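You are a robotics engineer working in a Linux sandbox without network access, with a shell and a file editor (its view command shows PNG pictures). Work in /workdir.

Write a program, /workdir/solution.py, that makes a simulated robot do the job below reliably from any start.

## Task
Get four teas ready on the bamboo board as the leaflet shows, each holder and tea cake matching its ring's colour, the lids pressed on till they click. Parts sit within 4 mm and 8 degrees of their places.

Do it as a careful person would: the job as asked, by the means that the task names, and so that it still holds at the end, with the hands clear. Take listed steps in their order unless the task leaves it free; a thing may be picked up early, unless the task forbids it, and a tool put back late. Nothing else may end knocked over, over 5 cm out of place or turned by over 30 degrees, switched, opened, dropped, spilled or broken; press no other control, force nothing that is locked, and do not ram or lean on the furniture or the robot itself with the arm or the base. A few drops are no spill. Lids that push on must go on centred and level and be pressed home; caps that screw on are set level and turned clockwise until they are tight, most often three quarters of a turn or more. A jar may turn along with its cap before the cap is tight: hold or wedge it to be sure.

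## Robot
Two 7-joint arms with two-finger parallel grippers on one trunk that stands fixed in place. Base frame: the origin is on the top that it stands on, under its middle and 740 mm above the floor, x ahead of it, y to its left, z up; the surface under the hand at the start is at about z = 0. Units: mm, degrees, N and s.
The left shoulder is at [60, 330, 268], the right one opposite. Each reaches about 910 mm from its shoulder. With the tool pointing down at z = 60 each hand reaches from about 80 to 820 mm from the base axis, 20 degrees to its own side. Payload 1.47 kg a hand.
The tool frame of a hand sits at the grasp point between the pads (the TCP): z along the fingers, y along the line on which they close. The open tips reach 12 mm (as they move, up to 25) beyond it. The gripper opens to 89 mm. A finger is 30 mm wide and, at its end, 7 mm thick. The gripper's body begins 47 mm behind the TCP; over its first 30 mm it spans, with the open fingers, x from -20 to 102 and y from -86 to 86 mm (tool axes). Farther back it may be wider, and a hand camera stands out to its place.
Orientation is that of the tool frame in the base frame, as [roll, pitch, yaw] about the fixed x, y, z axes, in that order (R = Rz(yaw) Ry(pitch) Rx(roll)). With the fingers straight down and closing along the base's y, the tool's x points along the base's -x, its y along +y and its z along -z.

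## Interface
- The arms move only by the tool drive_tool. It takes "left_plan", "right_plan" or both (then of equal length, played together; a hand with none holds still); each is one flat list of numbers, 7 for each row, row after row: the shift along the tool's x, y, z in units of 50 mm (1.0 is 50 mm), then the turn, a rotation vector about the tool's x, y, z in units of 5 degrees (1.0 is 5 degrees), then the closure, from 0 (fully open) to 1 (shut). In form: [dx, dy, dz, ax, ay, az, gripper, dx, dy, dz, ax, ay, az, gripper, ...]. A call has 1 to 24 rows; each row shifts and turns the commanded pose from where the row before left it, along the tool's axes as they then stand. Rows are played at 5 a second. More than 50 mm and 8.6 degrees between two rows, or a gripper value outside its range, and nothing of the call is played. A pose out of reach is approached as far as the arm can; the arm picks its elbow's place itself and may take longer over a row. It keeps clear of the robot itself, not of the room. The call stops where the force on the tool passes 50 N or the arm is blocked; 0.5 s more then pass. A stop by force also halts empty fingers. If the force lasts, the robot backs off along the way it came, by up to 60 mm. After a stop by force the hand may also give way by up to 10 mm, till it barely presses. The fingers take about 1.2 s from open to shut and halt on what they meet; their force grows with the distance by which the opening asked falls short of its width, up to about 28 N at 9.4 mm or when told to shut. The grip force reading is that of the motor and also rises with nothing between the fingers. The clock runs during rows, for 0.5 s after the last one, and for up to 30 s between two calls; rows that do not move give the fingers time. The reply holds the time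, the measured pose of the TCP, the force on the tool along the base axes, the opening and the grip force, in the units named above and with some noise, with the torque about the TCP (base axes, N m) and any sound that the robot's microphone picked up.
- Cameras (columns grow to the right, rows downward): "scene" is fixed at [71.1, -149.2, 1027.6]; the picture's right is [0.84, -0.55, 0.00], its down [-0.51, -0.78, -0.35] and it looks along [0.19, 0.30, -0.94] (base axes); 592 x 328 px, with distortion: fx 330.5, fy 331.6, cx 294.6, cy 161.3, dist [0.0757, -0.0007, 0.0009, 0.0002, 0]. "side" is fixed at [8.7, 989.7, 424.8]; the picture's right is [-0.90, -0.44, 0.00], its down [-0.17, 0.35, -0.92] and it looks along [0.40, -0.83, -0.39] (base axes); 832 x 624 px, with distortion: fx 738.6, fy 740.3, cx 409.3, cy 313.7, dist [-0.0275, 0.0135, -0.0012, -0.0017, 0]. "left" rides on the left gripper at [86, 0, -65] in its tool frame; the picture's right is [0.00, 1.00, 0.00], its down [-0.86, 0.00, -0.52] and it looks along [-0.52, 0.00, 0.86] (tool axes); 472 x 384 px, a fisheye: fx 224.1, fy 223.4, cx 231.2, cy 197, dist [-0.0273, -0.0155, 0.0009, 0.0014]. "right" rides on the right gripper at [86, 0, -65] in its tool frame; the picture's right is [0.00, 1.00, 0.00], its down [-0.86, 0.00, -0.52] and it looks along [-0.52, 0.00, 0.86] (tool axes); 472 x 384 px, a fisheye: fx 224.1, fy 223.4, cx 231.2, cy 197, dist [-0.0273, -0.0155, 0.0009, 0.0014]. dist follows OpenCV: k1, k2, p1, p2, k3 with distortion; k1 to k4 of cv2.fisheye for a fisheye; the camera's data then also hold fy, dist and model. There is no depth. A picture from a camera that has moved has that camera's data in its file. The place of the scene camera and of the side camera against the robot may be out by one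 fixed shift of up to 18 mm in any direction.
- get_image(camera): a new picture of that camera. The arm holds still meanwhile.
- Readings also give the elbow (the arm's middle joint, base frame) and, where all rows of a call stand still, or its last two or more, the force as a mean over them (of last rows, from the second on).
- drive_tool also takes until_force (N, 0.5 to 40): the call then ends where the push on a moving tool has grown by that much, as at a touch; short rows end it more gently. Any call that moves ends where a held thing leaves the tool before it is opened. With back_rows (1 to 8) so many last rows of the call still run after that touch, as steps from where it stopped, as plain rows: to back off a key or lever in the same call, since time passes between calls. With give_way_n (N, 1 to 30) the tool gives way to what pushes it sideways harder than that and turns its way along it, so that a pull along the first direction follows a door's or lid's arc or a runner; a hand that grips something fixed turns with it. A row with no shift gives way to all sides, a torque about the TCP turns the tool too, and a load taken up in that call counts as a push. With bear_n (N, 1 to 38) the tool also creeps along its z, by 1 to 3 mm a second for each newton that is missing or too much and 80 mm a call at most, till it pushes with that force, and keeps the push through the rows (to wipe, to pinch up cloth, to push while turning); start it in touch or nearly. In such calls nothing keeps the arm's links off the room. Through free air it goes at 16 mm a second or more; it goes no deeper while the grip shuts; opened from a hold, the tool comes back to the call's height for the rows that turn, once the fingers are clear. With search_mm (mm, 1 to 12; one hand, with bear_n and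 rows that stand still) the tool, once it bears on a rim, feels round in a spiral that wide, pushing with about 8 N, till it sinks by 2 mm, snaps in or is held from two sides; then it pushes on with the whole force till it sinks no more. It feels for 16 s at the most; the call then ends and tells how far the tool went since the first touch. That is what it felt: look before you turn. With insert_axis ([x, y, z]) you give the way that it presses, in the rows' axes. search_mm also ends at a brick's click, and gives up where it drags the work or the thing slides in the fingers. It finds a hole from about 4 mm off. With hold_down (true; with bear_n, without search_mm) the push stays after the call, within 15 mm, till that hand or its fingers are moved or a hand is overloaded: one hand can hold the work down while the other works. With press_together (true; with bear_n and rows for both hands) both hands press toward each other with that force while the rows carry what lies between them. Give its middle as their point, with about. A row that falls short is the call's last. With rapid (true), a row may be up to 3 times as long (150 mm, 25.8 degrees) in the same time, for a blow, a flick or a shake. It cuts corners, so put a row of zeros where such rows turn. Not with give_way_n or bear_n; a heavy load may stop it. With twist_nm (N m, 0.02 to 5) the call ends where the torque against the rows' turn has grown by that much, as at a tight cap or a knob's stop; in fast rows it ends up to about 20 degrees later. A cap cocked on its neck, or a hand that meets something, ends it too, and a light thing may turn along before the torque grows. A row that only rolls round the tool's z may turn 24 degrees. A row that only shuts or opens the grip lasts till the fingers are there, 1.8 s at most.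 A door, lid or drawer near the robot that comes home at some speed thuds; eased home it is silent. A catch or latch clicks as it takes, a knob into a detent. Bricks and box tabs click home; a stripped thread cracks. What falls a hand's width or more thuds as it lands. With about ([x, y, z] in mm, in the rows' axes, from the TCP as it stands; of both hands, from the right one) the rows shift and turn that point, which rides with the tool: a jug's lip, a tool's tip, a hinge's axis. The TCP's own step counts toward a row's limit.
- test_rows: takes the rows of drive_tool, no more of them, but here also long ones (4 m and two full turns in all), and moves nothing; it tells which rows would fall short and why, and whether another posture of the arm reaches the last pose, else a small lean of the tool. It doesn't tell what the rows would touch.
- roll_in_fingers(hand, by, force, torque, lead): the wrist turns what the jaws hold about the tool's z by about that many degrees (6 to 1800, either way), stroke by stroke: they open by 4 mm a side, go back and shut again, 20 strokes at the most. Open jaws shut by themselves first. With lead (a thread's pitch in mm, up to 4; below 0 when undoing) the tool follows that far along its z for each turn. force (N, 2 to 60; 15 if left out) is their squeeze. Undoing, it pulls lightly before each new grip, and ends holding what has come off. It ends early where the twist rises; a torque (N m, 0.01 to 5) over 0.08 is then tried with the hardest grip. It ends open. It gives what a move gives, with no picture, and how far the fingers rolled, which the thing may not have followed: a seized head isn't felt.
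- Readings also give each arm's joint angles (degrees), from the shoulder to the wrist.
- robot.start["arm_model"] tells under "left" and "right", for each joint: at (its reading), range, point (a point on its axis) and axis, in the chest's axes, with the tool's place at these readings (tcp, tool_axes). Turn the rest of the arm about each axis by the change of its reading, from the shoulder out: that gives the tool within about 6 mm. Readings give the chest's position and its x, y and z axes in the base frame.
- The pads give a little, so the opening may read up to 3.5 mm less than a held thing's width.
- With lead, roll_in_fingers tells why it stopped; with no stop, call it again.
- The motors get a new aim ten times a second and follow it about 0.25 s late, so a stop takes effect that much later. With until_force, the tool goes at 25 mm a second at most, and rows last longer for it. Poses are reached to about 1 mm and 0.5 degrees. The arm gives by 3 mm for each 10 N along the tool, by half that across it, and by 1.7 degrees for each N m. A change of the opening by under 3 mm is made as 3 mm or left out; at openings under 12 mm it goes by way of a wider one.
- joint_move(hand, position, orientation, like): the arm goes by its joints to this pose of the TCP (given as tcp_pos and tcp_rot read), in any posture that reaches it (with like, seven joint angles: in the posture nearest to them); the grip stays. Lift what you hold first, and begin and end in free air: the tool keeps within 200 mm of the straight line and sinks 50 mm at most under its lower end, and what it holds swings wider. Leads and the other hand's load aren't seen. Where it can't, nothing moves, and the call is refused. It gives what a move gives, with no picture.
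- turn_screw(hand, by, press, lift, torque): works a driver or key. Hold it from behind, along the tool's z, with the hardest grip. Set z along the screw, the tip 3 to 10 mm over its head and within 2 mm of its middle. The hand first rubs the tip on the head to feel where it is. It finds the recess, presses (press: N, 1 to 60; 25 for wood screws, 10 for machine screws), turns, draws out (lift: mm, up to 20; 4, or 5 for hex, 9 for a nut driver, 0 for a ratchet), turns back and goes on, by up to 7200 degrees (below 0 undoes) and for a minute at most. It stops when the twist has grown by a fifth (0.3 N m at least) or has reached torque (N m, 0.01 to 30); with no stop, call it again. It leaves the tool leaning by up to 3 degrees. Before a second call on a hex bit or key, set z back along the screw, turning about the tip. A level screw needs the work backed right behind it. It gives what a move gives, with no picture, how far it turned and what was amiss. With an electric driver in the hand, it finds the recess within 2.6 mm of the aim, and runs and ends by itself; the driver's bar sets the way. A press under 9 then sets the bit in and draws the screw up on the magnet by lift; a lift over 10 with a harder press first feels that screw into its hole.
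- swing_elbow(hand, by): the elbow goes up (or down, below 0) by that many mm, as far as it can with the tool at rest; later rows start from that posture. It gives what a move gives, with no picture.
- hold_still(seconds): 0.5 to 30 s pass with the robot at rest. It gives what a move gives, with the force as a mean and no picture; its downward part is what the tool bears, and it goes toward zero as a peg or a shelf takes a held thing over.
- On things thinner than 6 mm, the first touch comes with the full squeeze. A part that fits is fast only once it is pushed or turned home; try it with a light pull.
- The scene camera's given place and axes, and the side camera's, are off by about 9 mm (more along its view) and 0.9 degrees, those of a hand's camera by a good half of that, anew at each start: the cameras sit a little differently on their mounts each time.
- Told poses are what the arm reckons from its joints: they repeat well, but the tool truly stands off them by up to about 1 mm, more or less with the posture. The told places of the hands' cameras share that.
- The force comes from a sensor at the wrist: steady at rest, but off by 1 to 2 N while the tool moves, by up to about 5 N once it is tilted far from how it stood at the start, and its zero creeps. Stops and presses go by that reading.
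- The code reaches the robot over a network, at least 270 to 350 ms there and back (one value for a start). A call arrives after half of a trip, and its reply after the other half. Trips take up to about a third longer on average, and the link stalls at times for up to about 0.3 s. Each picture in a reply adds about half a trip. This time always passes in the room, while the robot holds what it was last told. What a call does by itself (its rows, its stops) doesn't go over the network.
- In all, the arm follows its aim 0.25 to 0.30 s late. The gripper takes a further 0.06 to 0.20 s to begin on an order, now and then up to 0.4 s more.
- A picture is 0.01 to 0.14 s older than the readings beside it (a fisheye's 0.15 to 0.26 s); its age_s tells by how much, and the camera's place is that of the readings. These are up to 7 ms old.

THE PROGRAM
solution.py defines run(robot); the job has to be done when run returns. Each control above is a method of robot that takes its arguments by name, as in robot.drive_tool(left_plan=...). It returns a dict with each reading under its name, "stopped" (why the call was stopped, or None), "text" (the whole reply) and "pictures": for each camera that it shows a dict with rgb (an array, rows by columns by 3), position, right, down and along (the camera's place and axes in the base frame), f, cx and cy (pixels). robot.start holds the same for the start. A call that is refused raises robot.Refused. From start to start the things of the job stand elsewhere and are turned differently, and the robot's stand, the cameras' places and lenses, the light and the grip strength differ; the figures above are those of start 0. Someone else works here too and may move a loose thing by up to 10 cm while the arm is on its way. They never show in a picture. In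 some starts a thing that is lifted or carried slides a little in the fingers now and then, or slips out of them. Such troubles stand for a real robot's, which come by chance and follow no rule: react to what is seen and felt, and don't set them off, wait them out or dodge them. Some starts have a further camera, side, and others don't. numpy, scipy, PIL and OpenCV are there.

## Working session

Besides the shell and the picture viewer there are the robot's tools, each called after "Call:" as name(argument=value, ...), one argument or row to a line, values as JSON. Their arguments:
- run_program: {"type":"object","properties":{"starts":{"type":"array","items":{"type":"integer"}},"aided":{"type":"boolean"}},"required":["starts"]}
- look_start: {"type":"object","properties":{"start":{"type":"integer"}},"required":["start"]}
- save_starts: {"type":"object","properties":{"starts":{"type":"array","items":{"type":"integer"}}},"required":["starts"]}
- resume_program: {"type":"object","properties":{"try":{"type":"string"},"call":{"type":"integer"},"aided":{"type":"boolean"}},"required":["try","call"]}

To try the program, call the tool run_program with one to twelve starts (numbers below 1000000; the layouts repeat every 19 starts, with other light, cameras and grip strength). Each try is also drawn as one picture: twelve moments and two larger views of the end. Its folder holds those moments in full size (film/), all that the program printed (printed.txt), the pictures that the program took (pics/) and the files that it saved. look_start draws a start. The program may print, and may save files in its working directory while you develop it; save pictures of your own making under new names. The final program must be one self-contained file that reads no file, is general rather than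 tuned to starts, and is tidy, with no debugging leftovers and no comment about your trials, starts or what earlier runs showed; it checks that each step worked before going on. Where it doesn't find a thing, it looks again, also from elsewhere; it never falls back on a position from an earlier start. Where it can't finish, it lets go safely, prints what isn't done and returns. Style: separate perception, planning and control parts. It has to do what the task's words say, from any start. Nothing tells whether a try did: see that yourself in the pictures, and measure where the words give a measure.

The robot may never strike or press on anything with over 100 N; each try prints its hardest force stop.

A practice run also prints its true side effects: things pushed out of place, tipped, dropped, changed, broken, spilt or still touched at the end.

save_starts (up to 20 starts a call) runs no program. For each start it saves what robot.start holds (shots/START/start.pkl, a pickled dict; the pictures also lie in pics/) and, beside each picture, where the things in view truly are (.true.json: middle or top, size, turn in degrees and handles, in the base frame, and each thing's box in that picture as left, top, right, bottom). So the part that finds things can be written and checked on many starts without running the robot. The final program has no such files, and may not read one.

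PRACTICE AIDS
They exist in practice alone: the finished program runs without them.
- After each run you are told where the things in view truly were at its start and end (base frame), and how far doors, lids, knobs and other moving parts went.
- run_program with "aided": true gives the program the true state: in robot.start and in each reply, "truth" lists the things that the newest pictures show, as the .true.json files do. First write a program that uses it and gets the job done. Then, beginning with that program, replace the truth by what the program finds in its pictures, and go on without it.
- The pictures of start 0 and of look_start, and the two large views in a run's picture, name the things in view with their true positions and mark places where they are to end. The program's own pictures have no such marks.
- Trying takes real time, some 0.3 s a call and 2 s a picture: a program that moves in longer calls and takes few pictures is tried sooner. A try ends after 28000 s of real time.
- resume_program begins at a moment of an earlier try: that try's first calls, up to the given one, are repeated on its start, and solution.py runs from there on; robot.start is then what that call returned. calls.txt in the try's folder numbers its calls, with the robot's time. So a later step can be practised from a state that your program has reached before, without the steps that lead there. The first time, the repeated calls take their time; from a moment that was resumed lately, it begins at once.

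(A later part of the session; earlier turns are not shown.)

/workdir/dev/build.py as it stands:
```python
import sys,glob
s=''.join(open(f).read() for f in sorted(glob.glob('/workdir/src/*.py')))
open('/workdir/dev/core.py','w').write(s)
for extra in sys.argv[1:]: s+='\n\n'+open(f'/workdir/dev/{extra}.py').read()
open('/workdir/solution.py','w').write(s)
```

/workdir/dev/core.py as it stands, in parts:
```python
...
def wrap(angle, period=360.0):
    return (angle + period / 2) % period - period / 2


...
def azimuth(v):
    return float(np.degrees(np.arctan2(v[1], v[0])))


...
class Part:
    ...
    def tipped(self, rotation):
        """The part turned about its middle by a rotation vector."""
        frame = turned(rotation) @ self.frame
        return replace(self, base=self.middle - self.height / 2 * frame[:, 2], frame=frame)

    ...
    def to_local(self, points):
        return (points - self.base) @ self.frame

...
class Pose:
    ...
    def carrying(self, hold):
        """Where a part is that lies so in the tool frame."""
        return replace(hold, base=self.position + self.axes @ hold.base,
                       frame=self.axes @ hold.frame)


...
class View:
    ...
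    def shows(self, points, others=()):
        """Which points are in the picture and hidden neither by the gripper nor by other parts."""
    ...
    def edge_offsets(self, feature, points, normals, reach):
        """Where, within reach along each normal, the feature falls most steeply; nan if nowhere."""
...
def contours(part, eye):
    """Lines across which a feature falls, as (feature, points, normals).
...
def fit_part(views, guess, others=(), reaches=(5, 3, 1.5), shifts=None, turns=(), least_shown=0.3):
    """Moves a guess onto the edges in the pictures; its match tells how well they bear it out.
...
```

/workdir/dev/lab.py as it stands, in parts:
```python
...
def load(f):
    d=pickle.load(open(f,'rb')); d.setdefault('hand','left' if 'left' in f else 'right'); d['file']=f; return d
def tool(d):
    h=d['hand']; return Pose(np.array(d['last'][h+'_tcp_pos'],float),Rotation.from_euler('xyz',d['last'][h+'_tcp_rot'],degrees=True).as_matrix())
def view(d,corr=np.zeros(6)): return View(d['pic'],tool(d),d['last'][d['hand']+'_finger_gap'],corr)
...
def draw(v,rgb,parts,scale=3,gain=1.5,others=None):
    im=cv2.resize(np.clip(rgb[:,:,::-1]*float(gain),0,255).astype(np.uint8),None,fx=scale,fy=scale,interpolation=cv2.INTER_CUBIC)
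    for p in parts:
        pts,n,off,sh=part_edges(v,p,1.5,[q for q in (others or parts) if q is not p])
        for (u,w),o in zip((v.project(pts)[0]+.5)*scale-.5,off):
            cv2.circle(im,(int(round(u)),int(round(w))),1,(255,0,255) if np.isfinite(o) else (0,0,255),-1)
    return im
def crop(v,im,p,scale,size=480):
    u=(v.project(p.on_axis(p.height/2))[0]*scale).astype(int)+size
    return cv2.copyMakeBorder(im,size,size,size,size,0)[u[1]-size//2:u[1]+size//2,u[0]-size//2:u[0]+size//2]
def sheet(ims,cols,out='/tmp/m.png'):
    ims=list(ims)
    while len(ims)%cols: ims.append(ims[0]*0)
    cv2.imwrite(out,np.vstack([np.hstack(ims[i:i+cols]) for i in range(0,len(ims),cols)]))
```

```bash
cd /workdir && cat dev/lab.py dev/tap.py dev/t27.py dev/t37.py; ls runs | tail -15; ls runs/033_start208 | head -20
```

```text
import sys,pickle,glob,time,os; sys.path.insert(0,'/workdir/dev')
import core
from core import *
np.set_printoptions(precision=2,suppress=True,linewidth=200)
def load(f):
    d=pickle.load(open(f,'rb')); d.setdefault('hand','left' if 'left' in f else 'right'); d['file']=f; return d
def tool(d):
    h=d['hand']; return Pose(np.array(d['last'][h+'_tcp_pos'],float),Rotation.from_euler('xyz',d['last'][h+'_tcp_rot'],degrees=True).as_matrix())
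def view(d,corr=np.zeros(6)): return View(d['pic'],tool(d),d['last'][d['hand']+'_finger_gap'],corr)
def truth_parts(tr,off=12):
    out=[]
    for t in tr:
        n=t['name']; c=np.array(t['centre'],float)
        kind='holder' if 'holder' in n else 'cake' if 'cake' in n else 'lid' if 'lid' in n else 'cup' if 'guest cup' in n else None
        if not kind: continue
        if kind=='holder': c=c-off*heading(t['yaw'])
        p=Part(kind,n.split()[0],at_height(c,t['foot_top_z'][0]),turned(t["yaw"]*UP),match=1.0); p.true_tilt=t['tilt']; out.append(p)
    return out
def truth_board(tr):
    for t in tr:
        if 'board' in t['name']: return Board(at_height(t['centre'],18),t['yaw'])
def calib(run,h):
    D=[load(f) for f in sorted(glob.glob(f'{run}/v*_{h}_cal*.pkl')+glob.glob(f'{run}/v*_{h}_first.pkl'))]
    V=[view(d) for d in D]
    return calibrate(V,truth_board(D[0]['truth'])),truth_board(D[0]['truth'])
def draw(v,rgb,parts,scale=3,gain=1.5,others=None):
    im=cv2.resize(np.clip(rgb[:,:,::-1]*float(gain),0,255).astype(np.uint8),None,fx=scale,fy=scale,interpolation=cv2.INTER_CUBIC)
    for p in parts:
        pts,n,off,sh=part_edges(v,p,1.5,[q for q in (others or parts) if q is not p])
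        for (u,w),o in zip((v.project(pts)[0]+.5)*scale-.5,off):
            cv2.circle(im,(int(round(u)),int(round(w))),1,(255,0,255) if np.isfinite(o) else (0,0,255),-1)
    return im
def crop(v,im,p,scale,size=480):
    u=(v.project(p.on_axis(p.height/2))[0]*scale).astype(int)+size
    return cv2.copyMakeBorder(im,size,size,size,size,0)[u[1]-size//2:u[1]+size//2,u[0]-size//2:u[0]+size//2]
def sheet(ims,cols,out='/tmp/m.png'):
    ims=list(ims)
    while len(ims)%cols: ims.append(ims[0]*0)
    cv2.imwrite(out,np.vstack([np.hstack(ims[i:i+cols]) for i in range(0,len(ims),cols)]))
import pickle, traceback
np.set_printoptions(precision=1,suppress=True,linewidth=200)
LOG=open('log.txt','w')
def log(*a): print(*a,file=LOG,flush=True)
class Tap:
    """records every picture with readings and truth"""
    def __init__(s,robot): s.r=robot; s.n=0; s.last=robot.start; s.truth=None; s.job=None; s.seen=[]; s.latest={}
    def __getattr__(s,k): return getattr(s.r,k)
    def drive_tool(s,**kw):
        if s.last['time']>globals().get('TIME_CAP',1e9): raise RuntimeError('time cap')
        s.last=L=s.r.drive_tool(**kw); h='left' if 'left_plan' in kw else 'right'
        if L['stopped'] or L.get('heard') or 'until_force' in kw or len(kw[h+'_plan'])<=28 or s.job.hold is not None:
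            log('      drive',h,len(kw[h+'_plan'])//7,{k:v for k,v in kw.items() if 'plan' not in k} or '',L[h+'_tcp_pos'],'F',L[h+'_contact_force'],'gap',L[h+'_finger_gap'],L[h+'_finger_force'],'t',L['time'],(L['stopped'] or '')[:110],L.get('heard') or '')
        if L.get('truth'): s.truth=L['truth']; s.watch(L['truth']); s.slide(L,h)
        return L
    def slide(s,L,h):
        hold=s.job.hold
        if hold is None: s.rel=None; return
        P=Pose(np.array(L[h+'_tcp_pos'],float),Rotation.from_euler('xyz',L[h+'_tcp_rot'],degrees=True).as_matrix())
        c=[t for t in L['truth'] if hold.kind in t['name'] and t['name'].startswith(hold.colour) and ('guest' in t['name'])==(hold.kind=='cup')]
        if not c: return
        t=min(c,key=lambda t:np.linalg.norm(np.array(t['centre'])-P.position)); rel=(np.array(t['centre'])-P.position)@P.axes
        if np.linalg.norm(rel)>130 or (hold.kind=='lid' and getattr(s,'rel',None) is None and np.linalg.norm(rel-hold.base)>14): return
        if hold.kind=='lid' and getattr(s,'rel',None) is None and not STACK[-1:]==['take']: return
        if getattr(s,'rel',None) is None: s.rel=(rel,t['tilt'])
        if STACK[-1:]!=['drop_cake'] and (np.linalg.norm(rel-s.rel[0])>2.5 or abs(t['tilt']-s.rel[1])>2.5):
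            log('      SLID',t['name'],rel-s.rel[0],'tilt',t['tilt'],'at',t['centre'],'t',L['time']); s.rel=(rel,t['tilt'])
    def watch(s,truth):
        now=[(t['name'],np.array(t['centre'],float),t['tilt']) for t in truth]
        for t in truth: s.latest[(t['name'],round(t['centre'][0]/40),round(t['centre'][1]/40))]=(s.last['time'],t)
        for n,c,tl in now:
            old=[np.linalg.norm(c-o) for m,o in s.seen if m==n]
            if not old or min(old)>3:
                s.seen.append((n,c))
                if old and s.last['time']>20 and not (s.job.hold is not None and s.job.hold.kind in n): log('      MOVED',n,c,'tilt',tl,'by',round(min(old)))
    def test_rows(s,**kw):
        r=s.r.test_rows(**kw)
        if 'every row is in reach' not in r['text']: log('      test',r['text'][:230].replace('\n',' '))
        return r
    def get_image(s,camera):
        r=s.r.get_image(camera=camera); s.truth=r.get('truth'); s.watch(s.truth or [])
        arm=[a for a in s.job.arms if a.name==camera]
        pickle.dump(dict(pic=r['pictures'][camera],hand=camera,hold=s.job.hold and vars(s.job.hold),corr=arm and arm[0].correction,stack=list(STACK),scene=pickle.dumps(dump_scene(s.job.scene)),last={k:v for k,v in s.last.items() if k not in('pictures','truth')},truth=s.truth),open(f'v{s.n:03d}_{camera}_{STACK[-1] if STACK else ""}.pkl','wb'))
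        log('      pic',s.n,*([s.last[camera+'_tcp_pos'],r['pictures'][camera]['position']-arm[0].pose.position-arm[0].pose.axes@CAMERA_AT] if arm else [])); s.n+=1
        return r
def dump_scene(sc): return dict(board=sc.board and vars(sc.board),loose=[vars(p) for p in sc.loose],placed={k:vars(p) for k,p in sc.placed.items()})
STACK=[]; TAP=None
def true_of(p):
    best=None
    for t in TAP.truth or []:
        if p.kind in t['name'] and t['name'].startswith(p.colour) and ('guest' in t['name'])==(p.kind=='cup'):
            c=np.array(t['centre'],float)
            if p.kind=='holder': c-=12*(p.frame[:,0] if p.fallen else heading(t['yaw']))
            e=p.middle-c
            if best is None or np.linalg.norm(e)<np.linalg.norm(best[0]): best=(e,t)
    if best is None or np.linalg.norm(best[0])>60: return ''
    e,t=best
    return f' err {e} tilt {t["tilt"]}'+(f' dturn {wrap(p.turn-t["yaw"]):.1f}' if p.kind=='holder' else '')
def show(p): return f'{p} {p.base} turn {p.turn:.0f} tilt {p.tilt:.1f} match {p.match:.2f}'+true_of(p)
def traced(cls,name,after=None):
    f=getattr(cls,name)
    def g(self,*a,**k):
        if not after: log('  '*len(STACK)+name,*[x for x in a if isinstance(x,(str,Part))],f't={TAP.last["time"]}')
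        if name not in('look_from','use'): STACK.append(name)
        try: r=f(self,*a,**k)
        except Setback as e: log('   SETBACK in',name,e); raise
        finally:
            if name not in('look_from','use'): STACK.pop()
        if after: after(self,r,*a)
        return r
    setattr(cls,name,g)
def verdict():
    L=sorted(TAP.latest.values(),key=lambda e:-e[0]); b=next((t for _,t in L if 'board' in t['name']),None)
    if b is None: return
    B=Board(at_height(b['centre'],18),b['yaw']); out=[]
    for kind in STEPS:
        row=[]
        for ring in RING_AT:
            def pos(t): return np.array(t['centre'],float)-12*heading(t['yaw'])*(kind=='holder')
            t=next((t for _,t in L if kind in t['name'] and ('guest' in t['name'])==(kind=='cup') and t['name'].split()[0] in(ring,'white') and apart(pos(t),B.ring(ring))<25),None)
            row.append('--' if t is None else f"{apart(pos(t),B.ring(ring)):.1f}"+(f"/{wrap(t['yaw']-B.turn):.0f}" if kind=='holder' else '')+(f" z{t['foot_top_z'][0]}" if abs(t['foot_top_z'][0]-SEAT_Z[kind])>1 else '')+(f" tilt{t['tilt']}" if t['tilt']>2 else ''))
        out.append(kind+' '+' '.join(row))
    print('VERDICT',' | '.join(out)); log('VERDICT',' | '.join(out))
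_run=run
def run(robot):
    global TAP
    TAP=Tap(robot); init=Job.__init__
    def new(self,robot): init(self,robot); TAP.job=self
    Job.__init__=new
    AFTER=dict(examine=lambda j,r,p: log('    examined',show(p),'->',r and show(r),r and r.fallen),plan_righting=lambda j,r,p: log("    righting: none") if r[0] is None else (r:=(r[0].grasp,r[1])) and log('    righting',j.arm.name,'grasp',r[0].position,round(r[0].turn),r[0].lean,'release',r[1].position,round(r[1].turn),r[1].lean,'tilt',round(r[1].carrying(r[0].hold_of(p)).tilt),'low',round(r[1].carrying(r[0].hold_of(p)).lowest)),approach=lambda j,t,*a: log('    plan',j.arm.name,show(t.part),t.ring,f'turn {t.grasp.turn:.0f} lean {t.grasp.lean[1]:.0f} -> {wrap(t.turn-t.part.turn+t.grasp.turn):.0f}'),
       check_hold=lambda j,r,v: log('    hold',j.hold.base,show(v.tool.carrying(j.hold))),
       check_placed=lambda j,r,k,ring: log('    placed',show(j.scene.placed[k,ring]),'off ring',(j.scene.placed[k,ring].base-j.scene.board.ring(ring))[:2]),
       calibrate_camera=lambda j,r: log('    calibrated',j.arm.name,np.round(j.arm.correction,2).tolist(),j.scene.board),
       get_ready=lambda j,*r: [log('    loose',show(p)) for p in j.scene.loose if TAP.last['time']<130])
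    for n,f in list(vars(Job).items()):
        if callable(f) and not n.startswith('_') and n not in ('run','nearest_arm','next_pair','release_pose','seat','missing','place_next','look_from','use','park','hiding','arms_for','plans','pairs','attend_to_fallen','close_on','work','search','report'): traced(Job,n,AFTER.get(n))
    traced(Scene,'refit_placed',lambda s,r,v,k,ring,*a: log('    refit',r,show(s.placed[k,ring])) if (k,ring) in s.placed else 0)
    traced(Scene,'refit_board',lambda s,r,*a: log('    board',r,s.board.centre,round(s.board.turn,1)))
    close=fit_close
    def logged(view,part,others):
        r=close(view,part,others); log('    close',r and show(r)); return r
    globals()['fit_close']=logged
    try: _run(TAP); verdict()
    except Exception: print(traceback.format_exc()[-300:]); log(traceback.format_exc())
# in-hand fit with simulated slides: t27.py kind [variant]
from lab import *
from multiprocessing import Pool
import importlib
kind=sys.argv[1]
def cases():
    for run in sorted(glob.glob('runs/025*')+glob.glob('runs/023*')):
        ref=None
        for f in sorted(glob.glob(run+'/v*.pkl')):
            if not (f.endswith('take.pkl') or f.endswith('carry.pkl')): continue
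            d=load(f)
            if not d['hold'] or d['hold']['kind']!=kind: continue
            if f.endswith('take.pkl'): ref=d['hold']
            yield f,ref
def one(c):
    f,ref=c; d=load(f); v=view(d,d['corr']); H=Part(**ref); W=v.tool.carrying(H)
    T=[t for t in truth_parts(d['truth']) if t.kind==kind and t.colour==H.colour]
    if not T: return None
    t=min(T,key=lambda t:np.linalg.norm(t.base-W.base))
    if np.linalg.norm(t.on_axis(t.height/2)-W.on_axis(W.height/2))>3 and t.true_tilt<3 or abs(t.true_tilt-W.tilt)>2.5: return None
    out=[]
    for s in SL:
        h=replace(H,base=H.base-s*UP); r=fit_held(v,h)
        g=r or h
        out.append([*(g.base-H.base),np.linalg.norm(rotation_vector(g.frame@H.frame.T)[:2]),r is None])
    return f,np.array(out,float)
SL=(0,4,-4,7,-7)
with Pool(2) as p: R=[r for r in p.map(one,list(cases())) if r]
A=np.array([r[1] for r in R]); print(kind,len(A))
for i,s in enumerate(SL):
    a=A[:,i]; print('slide',s,'none',int(a[:,4].sum()),*[f'{n} {np.percentile(abs(a[:,j]),[50,90,97,100]).round(1)}' for j,n in enumerate(('x','y','z','tilt'))])
if len(sys.argv)>2:
  for f,a in R:
    if (abs(a[:,:4])>(1.5,1.5,2.5,2.5)).any(): print(f[5:26],*[x[:4].round(1) for x in a])
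import re,glob,numpy as np,collections
M=collections.defaultdict(list); H=collections.defaultdict(list)
for f in sorted(glob.glob('runs/02[3-9]_*/log.txt')+glob.glob('runs/03[0-9]_*/log.txt')):
    for l in open(f):
        m=re.match(r'\s+(placed|refit \w+|hold \[.*?\]) \w+ (\w+) \[.*?\] turn \S+ tilt (\S+) match (\S+)(?: err \[(.*?)\] tilt (\d+))?',l)
        if m and m[6] is not None:
            (H if m[1].startswith('hold') else M)[m[2]].append((float(m[4]),int(m[6]),float(m[3]),f[5:-8],m[1][:7]))
for name,D in(('placed/refit',M),('held',H)):
    for k,v in D.items():
        ok=np.array([e[0] for e in v if e[1]<3 and e[4]!='refit F']); print(name,k,len(ok),'match pct 0/1/5/25/50',np.percentile(ok,[0,1,5,25,50]).round(2))
        if name!='held': print('    tilted:',[(e[0],e[1],e[3]) for e in v if e[1]>=3 and e[0]>0][:12])
        else: print('    tilt missed by >=4:',[(e[0],e[1],e[2],e[3]) for e in v if abs(e[1]-e[2])>=4][:16])
032_start35
032_start37
032_start42
033_start200
033_start201
033_start202
033_start203
033_start204
033_start205
033_start206
033_start207
033_start208
033_start209
033_start210
033_start211
calls.txt
film
film.png
log.txt
pics
printed.txt
solution.py
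v000_right_locate_board.pkl
v001_right_calibrate_camera.pkl
v002_right_calibrate_camera.pkl
v003_right_calibrate_camera.pkl
v004_right_calibrate_camera.pkl
v005_right_survey.pkl
v006_right_survey.pkl
v007_left_calibrate_camera.pkl
v008_left_calibrate_camera.pkl
v009_left_calibrate_camera.pkl
v010_left_calibrate_camera.pkl
v011_left_survey.pkl
v012_left_survey.pkl
```

```bash
cd /workdir && grep -n -E "SLID" runs/033_start*/log.txt | head -40; echo; awk '/pic 29 /,/pic 55 /' runs/033_start208/log.txt | grep -v "drive" | cut -c1-190 | head -120
```

```text
runs/033_start203/log.txt:208:      SLID red cup holder [ 0.1  1.4 -1.5] tilt 3 at [230.0, 83.0, 47.0] t 343.1
runs/033_start203/log.txt:220:      SLID red cup holder [-0.4 -1.1  0.9] tilt 0 at [229.0, 81.0, 29.0] t 354.4
runs/033_start207/log.txt:219:      SLID white guest cup [-0.  -2.7 -0.1] tilt 1 at [320.0, -74.0, 142.0] t 380.2
runs/033_start208/log.txt:133:      SLID yellow cup holder [ 2.2  1.6 -5.9] tilt 7 at [340.0, 73.0, 132.0] t 249.2
runs/033_start208/log.txt:149:      SLID yellow cup holder [-1.2 -1.3  3. ] tilt 12 at [340.0, 72.0, 31.0] t 268.1
runs/033_start208/log.txt:230:      SLID yellow cup holder [-0.6  0.2  0. ] tilt 9 at [344.0, 73.0, 128.0] t 412.0
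runs/033_start208/log.txt:244:      SLID yellow cup holder [-1.  -1.6  1.1] tilt 12 at [341.0, 72.0, 31.0] t 427.8
runs/033_start208/log.txt:458:      SLID white guest cup [ 0.7  1.  -4.6] tilt 2 at [453.0, 513.0, 145.0] t 716.7
runs/033_start208/log.txt:507:      SLID white guest cup [ 0.4  0.1 -3.4] tilt 1 at [238.0, 87.0, 145.0] t 783.2
runs/033_start211/log.txt:58:      SLID blue cup holder [-1.2 -1.6 -5.4] tilt 7 at [244.0, -25.0, 131.0] t 134.0
runs/033_start211/log.txt:76:      SLID blue cup holder [0.3 0.2 2. ] tilt 0 at [242.0, -28.0, 29.0] t 152.9
runs/033_start211/log.txt:272:      SLID white guest cup [-0.8 -0.2 -4.4] tilt 0 at [220.0, -51.0, 146.0] t 440.6
runs/033_start211/log.txt:308:      SLID white guest cup [-0.2 -1.5  1.6] tilt 3 at [239.0, -13.0, 140.0] t 481.6
runs/033_start211/log.txt:318:      SLID white guest cup [-0.3  0.4 -0.3] tilt 0 at [242.0, -16.0, 142.0] t 487.3
runs/033_start211/log.txt:612:      SLID white cup lid [-1.  -0.3  3. ] tilt 0 at [393.0, -71.0, 126.0] t 869.1

      pic 29 [227.5, -91.7, 48.8] [-0.2  0.5 -0.1]
    close yellow holder [228.1 -91.8   4. ] turn 74 tilt 0.0 match 0.82 err [ 0.2 -0.2 -0. ] tilt 0 dturn -0.6
      pic 30 [227.1, -91.7, 150.5] [-0.2  0.2 -0.1]
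    hold [ 0.3 -0.  44.8] yellow holder [227.3 -92.1 105.7] turn 76 tilt 0.1 match 0.76 err [ 0.4 -0.4  0.7] tilt 0 dturn 0.9
carry t=241.2
      SLID yellow cup holder [ 2.2  1.6 -5.9] tilt 7 at [340.0, 73.0, 132.0] t 249.2
      pic 31 [339.9, 81.5, 150.3] [-0.5 -0.2 -0.4]
    hold [-0.1  2.1 39.4] yellow holder [341.6  82.4 110.9] turn -93 tilt 0.6 match 0.52 err [ 1.  -1.5 -0.1] tilt 7 dturn -0.6
    board True [292.4 140.8  18. ] -92.4
      pic 32 [340.6, 81.5, 65.3] [-0.2  0.   0.1]
    hold [-0.1  2.1 39.4] yellow holder [342.   82.8  25.9] turn -92 tilt 0.3 match 0.46 err [ 1.6 -1.3 -0.1] tilt 8 dturn -0.5
set_down t=262.3
      SLID yellow cup holder [-1.2 -1.3  3. ] tilt 12 at [340.0, 72.0, 31.0] t 268.1
  seen_in_place holder yellow t=270.2
      pic 33 [341.8, 82.2, 150.3] [-0.   0.1 -0.2]
    board True [291.9 140.6  18. ] -92.4
    refit False yellow holder [341.5  82.5   8. ] turn -92 tilt 0.0 match 0.00 err [ 0.9 -1.5 -2. ] tilt 12 dturn 0.6
      pic 34 [342.2, 82.1, 150.2] [-0.2  0.3 -0.2]
    board True [292.  140.7  18. ] -92.4
    refit True yellow holder [342.9  79.8   8. ] turn -92 tilt 0.0 match 0.51 err [ 2.3 -4.2 -2. ] tilt 12 dturn 0.6
    placed yellow holder [342.9  79.8   8. ] turn -92 tilt 0.0 match 0.51 err [ 2.3 -4.2 -2. ] tilt 12 dturn 0.6 off ring [ 1.2 -2.8]
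correct holder yellow t=276.8
      pic 35 [344.1, 79.6, 147.7] [ 0.6  1.  -0.4]
    plan left yellow holder [342.9  79.8   8. ] turn -92 tilt 0.0 match 0.51 err [ 2.3 -4.2 -2. ] tilt 12 dturn 0.6 yellow turn -70 lean 0 -> -70
take t=295.3
  descend t=295.3
      pic 36 [343.5, 80.2, 81.9] [ 0.4  1.3 -0.5]
    close yellow holder [341.   78.7   8. ] turn -92 tilt 0.0 match 0.41 err [ 0.4 -5.2 -2. ] tilt 12 dturn 0.6
      pic 37 [341.2, 79.3, 51.2] [ 0.5  1.3 -0.4]
    close None
   SETBACK in descend the yellow holder is not where it was
   SETBACK in take the yellow holder is not where it was
recover t=309.5
      pic 38 [341.8, 80.2, 210.6] [ 0.3  1.1 -0.6]
      pic 39 [340.4, 84.0, 150.1] [ 0.5  1.2 -0.6]
    plan left yellow holder [341.5  85.2   8. ] turn -95 tilt 0.0 match 0.58 err [ 0.8  1.2 -2. ] tilt 12 dturn -1.6 yellow turn -100 lean 0 -> -98
take t=323.1
  descend t=323.1
      pic 40 [341.2, 85.2, 83.2] [ 0.3  1.2 -0.7]
    close None
   SETBACK in descend the yellow holder is not where it was
   SETBACK in take the yellow holder is not where it was
recover t=332.3
      pic 41 [341.6, 85.9, 209.7] [ 0.4  1.2 -0.6]
  locate_board t=339.5
      pic 42 [300.7, 20.9, 259.8] [ 0.6  0.9 -0.4]
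      pic 43 [341.3, 86.4, 150.5] [ 0.9  1.3 -0.5]
    plan left yellow holder [343.1  84.2   8. ] turn -98 tilt 0.0 match 0.57 err [ 2.5  0.2 -2. ] tilt 12 dturn -5.2 yellow turn -130 lean 0 -> -124
take t=358.9
  descend t=358.9
      pic 44 [342.6, 84.3, 82.6] [ 0.6  1.1 -0.5]
    close None
   SETBACK in descend the yellow holder is not where it was
   SETBACK in take the yellow holder is not where it was
recover t=368.3
      pic 45 [343.0, 84.8, 210.6] [ 0.6  1.3 -0.4]
  locate_board t=375.6
      pic 46 [300.3, 21.1, 261.0] [ 0.4  0.8 -0.5]
      pic 47 [343.7, 84.6, 150.7] [ 0.1  0.8 -0.5]
    plan left yellow holder [340.2  80.5   8. ] turn -98 tilt 0.0 match 0.58 err [-0.4 -3.5 -2. ] tilt 12 dturn -5.2 yellow turn 50 lean 0 -> 56
take t=390.3
  descend t=390.3
      pic 48 [340.8, 81.0, 84.2] [ 0.5  0.6 -0.6]
    close yellow holder [339.6  80.6   8. ] turn -98 tilt 0.0 match 0.39 err [-1.  -3.4 -2. ] tilt 12 dturn -5.2
      pic 49 [339.8, 81.0, 53.7] [ 0.5  0.7 -0.8]
    close yellow holder [339.9  80.5   8. ] turn -98 tilt 0.0 match 0.45 err [-0.7 -3.4 -2. ] tilt 12 dturn -5.2
      pic 50 [340.1, 81.5, 151.2] [ 0.4  1.  -0.8]
    hold [ 1.9 -2.3 45.8] yellow holder [339.5  84.2 105.4] turn -98 tilt 3.3 match 0.55 err [-0.9 -1.7 -1.6] tilt 12 dturn -5.1
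carry t=409.6
      SLID yellow cup holder [-0.6  0.2  0. ] tilt 9 at [344.0, 73.0, 128.0] t 412.0
      pic 51 [344.4, 83.0, 151.4] [ 0.2  0.7 -0.5]
    hold [ 1.9 -2.3 45.8] yellow holder [341.9  83.1 105.6] turn -93 tilt 0.4 match 0.52 err [-1.6 -1.7 -1.4] tilt 9 dturn -4.9
    board True [291.4 140.6  18. ] -92.5
      pic 52 [343.6, 81.7, 72.2] [ 0.5  0.9 -0.5]
    hold [ 1.9 -2.3 45.8] yellow holder [341.2  82.2  26.4] turn -92 tilt 0.2 match 0.54 err [-1.3 -1.8 -2.6] tilt 10 dturn -4.5
set_down t=421.8
      SLID yellow cup holder [-1.  -1.6  1.1] tilt 12 at [341.0, 72.0, 31.0] t 427.8
  seen_in_place holder yellow t=429.9
      pic 53 [340.9, 83.5, 149.8] [ 0.5  0.8 -0.4]
    board True [291.3 140.8  18. ] -92.5
    refit True yellow holder [339.8  80.4   8. ] turn -92 tilt 0.0 match 0.59 err [-1.  -3.6 -2. ] tilt 12 dturn -3.4
    placed yellow holder [339.8  80.4   8. ] turn -92 tilt 0.0 match 0.59 err [-1.  -3.6 -2. ] tilt 12 dturn -3.4 off ring [-1.  -2.1]
correct holder yellow t=432.2
      pic 54 [227.2, -228.1, 152.6] [-0.5  0.  -0.3]
    plan right red holder [ 228.8 -228.3    4. ] turn -77 tilt 0.0 match 0.95 err [ 0.9  0.1 -0. ] tilt 0 dturn -1.7 red turn 80 lean 0 -> 64
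take t=445.4
  descend t=445.4
      MOVED red cup holder [ 232. -157.   25.] tilt 0 by 83
      pic 55 [228.9, -227.5, 79.2] [-0.4 -0.1 -0.2]
```

```bash
cd /workdir && cat > dev/t38.py <<'EOF'
from lab import *
ims=[]
for n in (30,31,32,33,34,50):
    f=glob.glob(f'runs/033_start208/v{n:03d}*.pkl')[0]; d=load(f); v=view(d,d['corr'])
    if d['hold']: p=v.tool.carrying(Part(**d['hold']))
    else: p=Part(**pickle.loads(d['scene'])['placed']['holder','yellow'])
    im=draw(v,d['pic']['rgb'],[p],3,1.2); ims.append(crop(v,im,p,3,560))
    print(n,[t for t in d['truth'] if 'yellow cup holder' in t['name']])
sheet(ims,3)
EOF
python3 dev/t38.py
```

```text
30 [{'name': 'yellow cup holder', 'centre': [230.0, -80.0, 126.0], 'size': [86.0, 62.0, 42.0], 'yaw': 75.0, 'tilt': 0, 'foot_top_z': [105.0, 147.0]}]
31 [{'name': 'yellow cup holder', 'centre': [340.0, 72.0, 132.0], 'size': [86.0, 62.0, 42.0], 'yaw': -92.0, 'tilt': 7, 'foot_top_z': [105.0, 160.0]}]
32 [{'name': 'yellow cup holder', 'centre': [340.0, 72.0, 47.0], 'size': [86.0, 62.0, 42.0], 'yaw': -92.0, 'tilt': 8, 'foot_top_z': [20.0, 75.0]}]
33 [{'name': 'yellow cup holder', 'centre': [340.0, 72.0, 31.0], 'size': [86.0, 62.0, 42.0], 'yaw': -93.0, 'tilt': 12, 'foot_top_z': [2.0, 61.0]}]
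34 [{'name': 'yellow cup holder', 'centre': [340.0, 72.0, 31.0], 'size': [86.0, 62.0, 42.0], 'yaw': -93.0, 'tilt': 12, 'foot_top_z': [2.0, 61.0]}]
50 [{'name': 'yellow cup holder', 'centre': [339.0, 73.0, 128.0], 'size': [86.0, 62.0, 42.0], 'yaw': -93.0, 'tilt': 12, 'foot_top_z': [98.0, 158.0]}]
```

View /tmp/m.png

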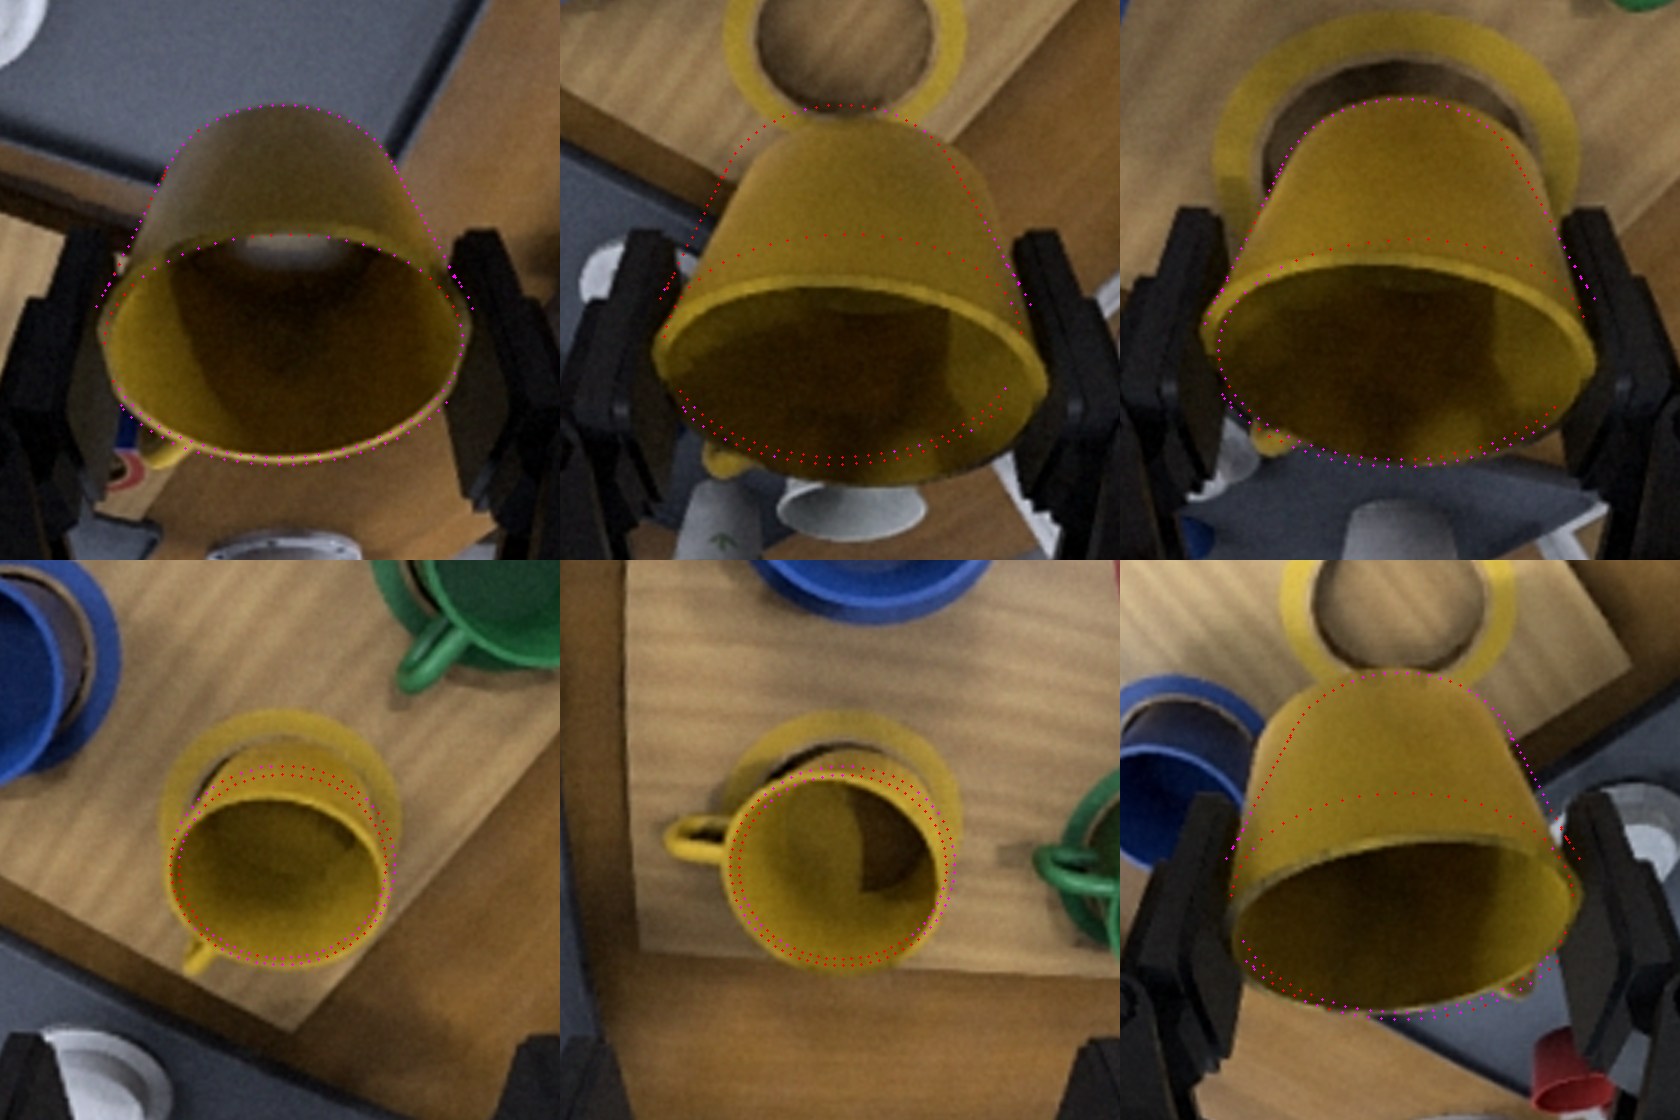

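```bash
cd /workdir && cat > dev/t39.py <<'EOF'
# in-hand fit of holders: old vs. with a freer second stage, on recorded pictures
from lab import *
from multiprocessing import Pool
kind=sys.argv[1]
def fit_held2(view, hold):
    x, y, z = view.tool.axes.T
    shifts = (0.3 * x, 0.5 * y, 3 * z)
    turns = {'cup': (1.5 * x, 2 * y), 'holder': (0.3 * x, 1.5 * y)}.get(hold.kind, ())
    best = before = fit_part([view], view.tool.carrying(hold), reaches=(), least_shown=0.2)
    for slide in (0, 4, -4, 8, -8):
        guess = replace(before, base=before.base + slide * z)
        part = fit_part([view], guess, shifts=shifts, turns=turns, least_shown=0.2)
        if part.match > best.match + 0.15:
            best = part
        if best.match > 0.7:
            break
    first=best
    if best.match<0.7:
      fits=[]
      for slide in (0,-6,6):
        for tip in (0*x,8*x,-8*x,8*y,-8*y):
            guess = replace(before, base=before.base + slide * z).tipped(tip)
            fits.append(fit_part([view], guess, reaches=(7,5,3,1.5),shifts=(1.5*x,1*y,3*z), turns=(5*x,5*y), least_shown=0.2))
      best=max(fits,key=lambda p:p.match)
    return before,first,best
def cases():
    for run in sorted(glob.glob('runs/033*')+glob.glob('runs/025*')+glob.glob('runs/029*')):
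        for f in sorted(glob.glob(run+'/v*.pkl')):
            if f.endswith('take.pkl') or f.endswith('carry.pkl'): yield f
def one(f):
    d=load(f)
    if not d['hold'] or d['hold']['kind']!=kind or not d['truth']: return
    v=view(d,d['corr']); H=Part(**d['hold']); W=v.tool.carrying(H)
    T=[t for t in d['truth'] if kind in t['name'] and t['name'].startswith(H.colour) and ('guest' in t['name'])==(kind=='cup')]
    if not T: return
    t=min(T,key=lambda t:np.linalg.norm(np.array(t['centre'])-W.middle))
    if np.linalg.norm(np.array(t['centre'])-W.middle)>25: return
    t0=time.time(); R=fit_held2(v,H); dt=time.time()-t0
    def err(p): return p.middle+12*p.frame[:,0]*(kind=='holder')-t['centre']
    return f,t['tilt'],[(p.match,p.tilt,err(p)@v.tool.axes) for p in R],dt
with Pool(2) as p: R=[r for r in p.map(one,list(cases())) if r]
print(len(R),'second stage in',sum(r[2][1][0]<0.7 for r in R))
for f,tt,r,dt in R:
    if r[1][0]<0.7 or tt>=3: print(f[5:22],'true',tt,*[f'| {m:.2f} {t:4.1f} {e.round(1)}' for m,t,e in r[1:]],f'{dt:.1f}s')
EOF
python3 dev/build.py >/dev/null; time python3 dev/t39.py holder | cut -c1-150 | tail -70
```

```text
033_start204/v037 true 0 | 0.49  0.1 [-0.6 -0.1 -1.2] | 0.62  1.6 [-1.3 -0.   1.1] 0.8s
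033_start204/v038 true 1 | 0.55  0.4 [-1.2  0.3 -0.3] | 0.70  1.6 [-2.   0.4  1.4] 0.7s
033_start204/v039 true 0 | 0.64  0.2 [-1.3  0.4 -0.8] | 0.72  1.3 [-1.4  0.5  0.1] 0.8s
033_start205/v016 true 0 | 0.53  0.1 [-0.   0.3 -0.1] | 0.63  0.4 [-1.9  0.2  2.5] 0.7s
033_start205/v017 true 0 | 0.54  0.3 [-0.6 -0.4 -0.8] | 0.77  5.9 [0.2 0.7 1.4] 0.8s
033_start205/v018 true 0 | 0.54  0.1 [-0.8 -0.4 -0.2] | 0.71  3.4 [-0.2  0.6  1.1] 0.7s
033_start205/v023 true 0 | 0.62  0.1 [ 0.  -0.6 -1. ] | 0.72  1.0 [-1.1 -0.6  0.4] 0.7s
033_start205/v024 true 0 | 0.55  0.4 [-0.3  0.3 -0.5] | 0.77  0.4 [-2.5  0.3  1.6] 0.8s
033_start205/v025 true 0 | 0.59  0.4 [-0.8  0.1 -0.4] | 0.72  0.7 [-1.8  0.1  1. ] 0.8s
033_start205/v030 true 0 | 0.67  0.0 [-0.1  0.1 -0.1] | 0.79  1.8 [-0.4 -0.2  1. ] 0.7s
033_start205/v031 true 0 | 0.60  0.1 [-0.2 -0.  -1. ] | 0.69  0.2 [-1.  -0.1  0.8] 0.7s
033_start205/v032 true 0 | 0.66  0.1 [-0.9  0.1 -0.5] | 0.77  0.2 [-1.2  0.2  0.7] 0.7s
033_start205/v037 true 0 | 0.57  0.2 [ 0.2  0.4 -0.3] | 0.66  1.4 [-1.2  0.3  2. ] 0.7s
033_start205/v038 true 0 | 0.58  0.1 [ 0.3  0.7 -0.5] | 0.72  0.9 [-1.3  0.4  1.7] 0.6s
033_start205/v039 true 0 | 0.62  0.1 [ 0.2  0.3 -0.8] | 0.75  1.0 [-0.4  0.1  0.6] 0.6s
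033_start206/v017 true 0 | 0.66  0.3 [-0.1  0.   0.9] | 0.77  0.2 [-0.5  0.3  0.7] 0.7s
033_start206/v018 true 0 | 0.67  0.3 [-0.8  0.5  0.4] | 0.78  2.1 [-0.3  0.2 -0.6] 0.8s
033_start206/v023 true 0 | 0.55  0.0 [-0.5  1.2 -1.1] | 0.67  0.7 [-0.   0.1 -0.8] 0.7s
033_start206/v024 true 0 | 0.61  0.0 [-0.3  0.7 -0.4] | 0.77  0.7 [-1.1  0.3  1.1] 0.7s
033_start206/v030 true 0 | 0.65  0.4 [-0.1 -0.2 -0.3] | 0.80  5.4 [-1.  -0.5  1.3] 0.7s
033_start206/v031 true 0 | 0.63  0.3 [-1.   0.2 -0.8] | 0.74  0.3 [-2.1  0.3  0.7] 0.8s
033_start206/v037 true 0 | 0.62  0.0 [-0.5 -0.4 -0.5] | 0.67  1.6 [-1.8 -0.5  2.6] 0.7s
033_start206/v038 true 0 | 0.57  0.2 [ 0.2  0.4 -0.5] | 0.71  1.4 [-1.   0.6  1.5] 0.7s
033_start207/v018 true 0 | 0.70  0.3 [ 0.1 -0.4  0.2] | 0.70  2.4 [ 0.6 -0.8  0.1] 0.6s
033_start207/v024 true 0 | 0.68  0.2 [ 0.2 -0.  -0.2] | 0.82  9.7 [-5.2  0.8  2.8] 0.6s
033_start207/v031 true 0 | 0.63  0.1 [-0.6  0.2 -0.5] | 0.66  0.8 [-1.7  0.3  1. ] 0.7s
033_start207/v032 true 0 | 0.67  0.1 [-0.9  0.5 -0.5] | 0.73  1.1 [-0.7  0.9  0.1] 0.7s
033_start207/v038 true 0 | 0.62  0.4 [-0.4  0.2 -0.2] | 0.60  2.0 [-0.6  0.4  0.6] 0.6s
033_start208/v023 true 0 | 0.52  0.1 [ 0.  -0.  -0.9] | 0.55  2.6 [-2.9 -0.8  1.8] 0.6s
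033_start208/v024 true 1 | 0.53  0.5 [-0.3 -0.  -0.8] | 0.55  1.0 [-1.4  0.5  1. ] 0.8s
033_start208/v025 true 0 | 0.53  0.2 [-0.1  0.6 -0.8] | 0.57  0.9 [-0.5  1.1  0.6] 0.7s
033_start208/v031 true 7 | 0.52  0.6 [-1.7  0.   0.1] | 0.71  7.5 [-0.1  0.6 -0.7] 0.8s
033_start208/v032 true 8 | 0.46  0.3 [-1.9  0.6  0.2] | 0.70  7.8 [-0.5  1.1 -0.4] 0.8s
033_start208/v050 true 12 | 0.55  3.3 [-2.5 -0.5  2.2] | 0.75 11.7 [-0.8 -1.   0.1] 0.8s
033_start208/v051 true 9 | 0.52  0.4 [-2.8 -1.1  1.5] | 0.75  7.9 [-0.9 -1.7 -0.6] 0.8s
033_start208/v052 true 10 | 0.54  0.2 [-2.6 -0.8  2.8] | 0.79  8.5 [-0.8 -1.2  0.6] 0.6s
033_start208/v062 true 0 | 0.67  0.3 [ 0.   0.6 -0.4] | 0.74  0.5 [-0.1  1.   0.3] 0.8s
033_start209/v018 true 0 | 0.66  0.1 [-1.3 -0.5 -0. ] | 0.80  0.5 [-1.3 -0.1  0.9] 0.7s
033_start209/v023 true 0 | 0.65  0.0 [ 0.3 -0.2  0.4] | 0.73  0.2 [-0.5 -0.1  1.8] 0.7s
033_start209/v024 true 0 | 0.45  0.2 [-0.5  0.7 -0.4] | 0.62  1.1 [-3.   1.2  2.5] 0.6s
033_start209/v025 true 0 | 0.49  0.3 [-0.3  0.1 -0.8] | 0.66  4.5 [0.2 1.6 0.4] 0.5s
033_start209/v031 true 0 | 0.68  0.7 [-2.4  0.1  1.8] | 0.68  0.9 [-2.4  0.1  1.7] 0.6s
033_start209/v032 true 0 | 0.66  0.9 [-0.9  0.2  0.8] | 0.65  1.2 [-0.4  0.3  0.3] 0.7s
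033_start209/v037 true 0 | 0.69  0.0 [-0.5  0.  -0.7] | 0.69  0.7 [-1.  -0.5  0.5] 0.7s
033_start209/v038 true 0 | 0.64  0.1 [-1.7 -2.5 -0.5] | 0.76  0.6 [-3.  -2.7  1. ] 0.7s
033_start209/v039 true 0 | 0.64  0.1 [-1.   0.2 -0.7] | 0.75  3.6 [-0.9 -0.9 -0.4] 0.8s
033_start210/v016 true 0 | 0.63  0.0 [-0.3 -0.5 -0.3] | 0.78  0.4 [-1.4 -0.8  1.4] 0.8s
033_start210/v017 true 0 | 0.54  0.1 [-0.7 -0.1  0. ] | 0.59  0.4 [-2.  -0.3  1.6] 0.8s
033_start210/v018 true 0 | 0.57  0.1 [ 0.1 -0.2 -0.6] | 0.59  0.7 [ 0.6 -0.5 -0.6] 0.7s
033_start210/v023 true 0 | 0.59  0.3 [ 0.2  0.5 -0.6] | 0.72  0.5 [-0.4 -0.   1. ] 0.8s
033_start210/v024 true 0 | 0.62  0.2 [ 0.4  1.3 -0.7] | 0.72  0.4 [-0.7  0.9  0.7] 0.8s
033_start210/v025 true 0 | 0.69  0.2 [ 0.2  0.7 -1.4] | 0.79  0.8 [-0.4  0.1  0. ] 0.8s
033_start210/v030 true 0 | 0.70  0.1 [-1.3  1.  -1. ] | 0.81  4.1 [-1.3  0.5  0. ] 0.6s
033_start210/v031 true 0 | 0.54  0.0 [-0.6 -0.3 -0.6] | 0.69  0.1 [-1.   0.1  0.7] 0.7s
033_start210/v032 true 0 | 0.69  0.3 [0.  0.2 0.5] | 0.72  0.4 [-0.   0.2  0.5] 0.8s
033_start210/v037 true 0 | 0.56  0.3 [ 0.  -0.7 -0.9] | 0.65  1.3 [ 0.9 -0.8 -1.8] 0.8s
033_start210/v038 true 0 | 0.65  0.1 [-0.3  0.3 -1. ] | 0.63  1.0 [-1.7  0.6  0.3] 0.8s
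033_start210/v039 true 0 | 0.60  0.1 [ 0.1  0.3 -0.7] | 0.76  1.0 [-0.6  0.6  0.6] 0.8s
033_start211/v016 true 0 | 0.64  0.0 [ 0.2  0.4 -0.3] | 0.68  0.8 [-0.2  0.3  0.7] 0.8s
033_start211/v017 true 7 | 0.37  1.6 [ 1.   1.1 -0.6] | 0.71  7.2 [-0.8 -0.5  0.7] 0.8s
033_start211/v018 true 7 | 0.58  2.7 [-0.2  0.1 -0.6] | 0.65  7.3 [-1.4  0.2  0.8] 0.8s
033_start211/v019 true 6 | 0.62  0.1 [ 0.  -0.2 -1. ] | 0.74  3.9 [-0.2 -1.  -0.2] 0.8s
033_start211/v028 true 0 | 0.60  0.1 [-0.2 -0.5 -0. ] | 0.60  0.3 [-1.3 -0.4  1.9] 0.8s
033_start211/v029 true 0 | 0.59  0.1 [ 0.3  0.8 -0.5] | 0.62  0.3 [-0.9  1.1  1.3] 0.8s
033_start211/v030 true 0 | 0.57  0.1 [-0.3  0.7 -0.5] | 0.56  0.6 [-0.5  0.8  0.3] 0.8s
033_start211/v035 true 0 | 0.69  0.0 [-0.1  0.7 -0.4] | 0.76  2.3 [0.3 0.4 0.1] 0.8s
033_start211/v036 true 0 | 0.60  0.4 [ 0.3 -0.8 -0.5] | 0.62  1.0 [-0.6 -0.7  1.2] 0.8s
033_start211/v037 true 0 | 0.64  0.2 [-0.2 -1.3 -0.2] | 0.77  0.7 [ 0.3 -1.6  0.5] 0.8s
033_start211/v042 true 0 | 0.54  0.1 [ 0.5 -0.1 -0.4] | 0.68  1.2 [-0.4 -0.5  1.8] 0.9s
033_start211/v044 true 1 | 0.68  0.4 [ 1.1 -1.1  0. ] | 0.79  2.1 [ 0.5 -1.3  0.6] 0.8s
real	2m3.021s
user	3m45.907s
sys	0m2.088s
```

```bash
cd /workdir && cat > dev/t40.py <<'EOF'
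# residuals of the holder's model when it is held
from lab import *
import collections
A=collections.defaultdict(list)
for run in sorted(glob.glob('runs/033*')):
    for f in sorted(glob.glob(run+'/v*.pkl')):
        if not (f.endswith('take.pkl') or f.endswith('carry.pkl')): continue
        d=load(f)
        if not d['hold'] or d['hold']['kind']!='holder': continue
        v=view(d,d['corr']); H=Part(**d['hold']); W=v.tool.carrying(H)
        t=[t for t in d['truth'] if t['name']==H.colour+' cup holder']
        if not t or t[0]['tilt']>0 or abs(np.linalg.norm(v.tool.lean))>3: continue
        for k,(feature,pts,n) in enumerate(contours(W,v.eye)):
            sh=v.shows(pts+n)&v.shows(pts-n); pts,n=pts[sh],n[sh]
            off=v.edge_offsets(feature,pts,n,3)
            loc=W.to_local(pts); az=wrap(np.degrees(np.arctan2(loc[:,1],loc[:,0]))-azimuth(W.to_local(v.eye)))
            for l,a,o in zip(loc,az,off): A[k,int(round(l[2]/6)*6) if 1<l[2]<35 else round(l[2],1),int(abs(a)//20*20)].append(o)
for k in sorted(A):
    o=np.array(A[k]); 
    if len(o)>60: print(k,len(o),'found %.2f'%np.isfinite(o).mean(),np.nanpercentile(o,[10,25,50,75,90]).round(2), 'close %.2f'%np.mean(np.abs(o)<0.85))
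EOF
python3 dev/t40.py
```

```text
(0, np.float64(0.0), 0) 488 found 0.95 [0.14 0.37 0.59 0.87 1.24] close 0.69
(0, np.float64(0.0), 20) 488 found 0.73 [-0.05  0.21  0.48  0.87  1.4 ] close 0.53
(0, np.float64(-0.0), 40) 494 found 0.81 [-0.14  0.06  0.32  0.58  0.82] close 0.72
(0, np.float64(0.0), 60) 359 found 0.81 [-0.24 -0.01  0.3   0.57  0.79] close 0.72
(0, 6, 60) 232 found 0.86 [-0.41 -0.14  0.18  0.41  0.61] close 0.78
(0, 12, 60) 348 found 0.86 [-0.6  -0.35 -0.13  0.19  0.46] close 0.77
(0, 18, 60) 232 found 0.75 [-1.16 -0.7  -0.38 -0.14  0.13] close 0.60
(0, 24, 60) 348 found 0.85 [-1.65 -0.81 -0.51 -0.22  0.92] close 0.56
(0, 30, 60) 232 found 1.00 [-2.35 -1.87 -1.28 -0.79 -0.46] close 0.25
(0, np.float64(36.0), 40) 138 found 1.00 [-1.38 -1.09 -0.86 -0.57 -0.35] close 0.46
(0, np.float64(36.0), 60) 279 found 1.00 [-1.48 -1.11 -0.77 -0.49 -0.25] close 0.55
(0, np.float64(37.7), 40) 116 found 1.00 [-1.19 -1.02 -0.73 -0.48 -0.25] close 0.59
(0, np.float64(39.3), 40) 116 found 1.00 [-1.21 -0.88 -0.67 -0.43 -0.19] close 0.69
(0, np.float64(41.0), 40) 198 found 0.99 [-1.07 -0.83 -0.57 -0.34 -0.12] close 0.74
(0, np.float64(41.0), 60) 180 found 0.99 [-1.26 -1.01 -0.78 -0.53 -0.26] close 0.54
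(0, np.float64(41.0), 100) 84 found 1.00 [-2.25 -1.79 -1.22 -0.73 -0.33] close 0.29
(0, np.float64(42.0), 100) 265 found 1.00 [-2.56 -2.16 -1.48 -1.01 -0.57] close 0.17
(0, np.float64(42.0), 120) 488 found 0.98 [-2.02 -1.38 -1.03 -0.68 -0.38] close 0.33
(0, np.float64(42.0), 140) 488 found 0.94 [-1.27 -0.97 -0.67 -0.35 -0.01] close 0.58
(0, np.float64(42.0), 160) 488 found 0.99 [-1.11 -0.8  -0.57 -0.27 -0.11] close 0.76
(1, np.float64(41.5), 0) 488 found 1.00 [-0.83 -0.56 -0.37 -0.24 -0.09] close 0.84
(1, np.float64(41.5), 20) 488 found 1.00 [-0.7  -0.41 -0.19 -0.04  0.09] close 0.92
(1, np.float64(41.5), 40) 488 found 0.99 [-1.73 -0.05  0.27  0.89  1.69] close 0.63
(1, np.float64(41.5), 60) 488 found 0.93 [0.19 0.64 1.41 2.14 2.6 ] close 0.28
(1, np.float64(41.5), 80) 361 found 0.82 [-1.44 -0.9   0.9   1.97  2.75] close 0.18
(1, np.float64(41.5), 100) 482 found 0.81 [-1.52 -1.05 -0.65  0.83  1.33] close 0.31
(1, np.float64(41.5), 120) 488 found 0.93 [-1.37 -0.76  0.16  0.75  0.9 ] close 0.61
(1, np.float64(41.5), 140) 488 found 0.97 [-0.94 -0.61  0.46  0.68  0.88] close 0.73
(1, np.float64(41.5), 160) 488 found 0.98 [-0.85 -0.58  0.41  0.61  0.77] close 0.83
```

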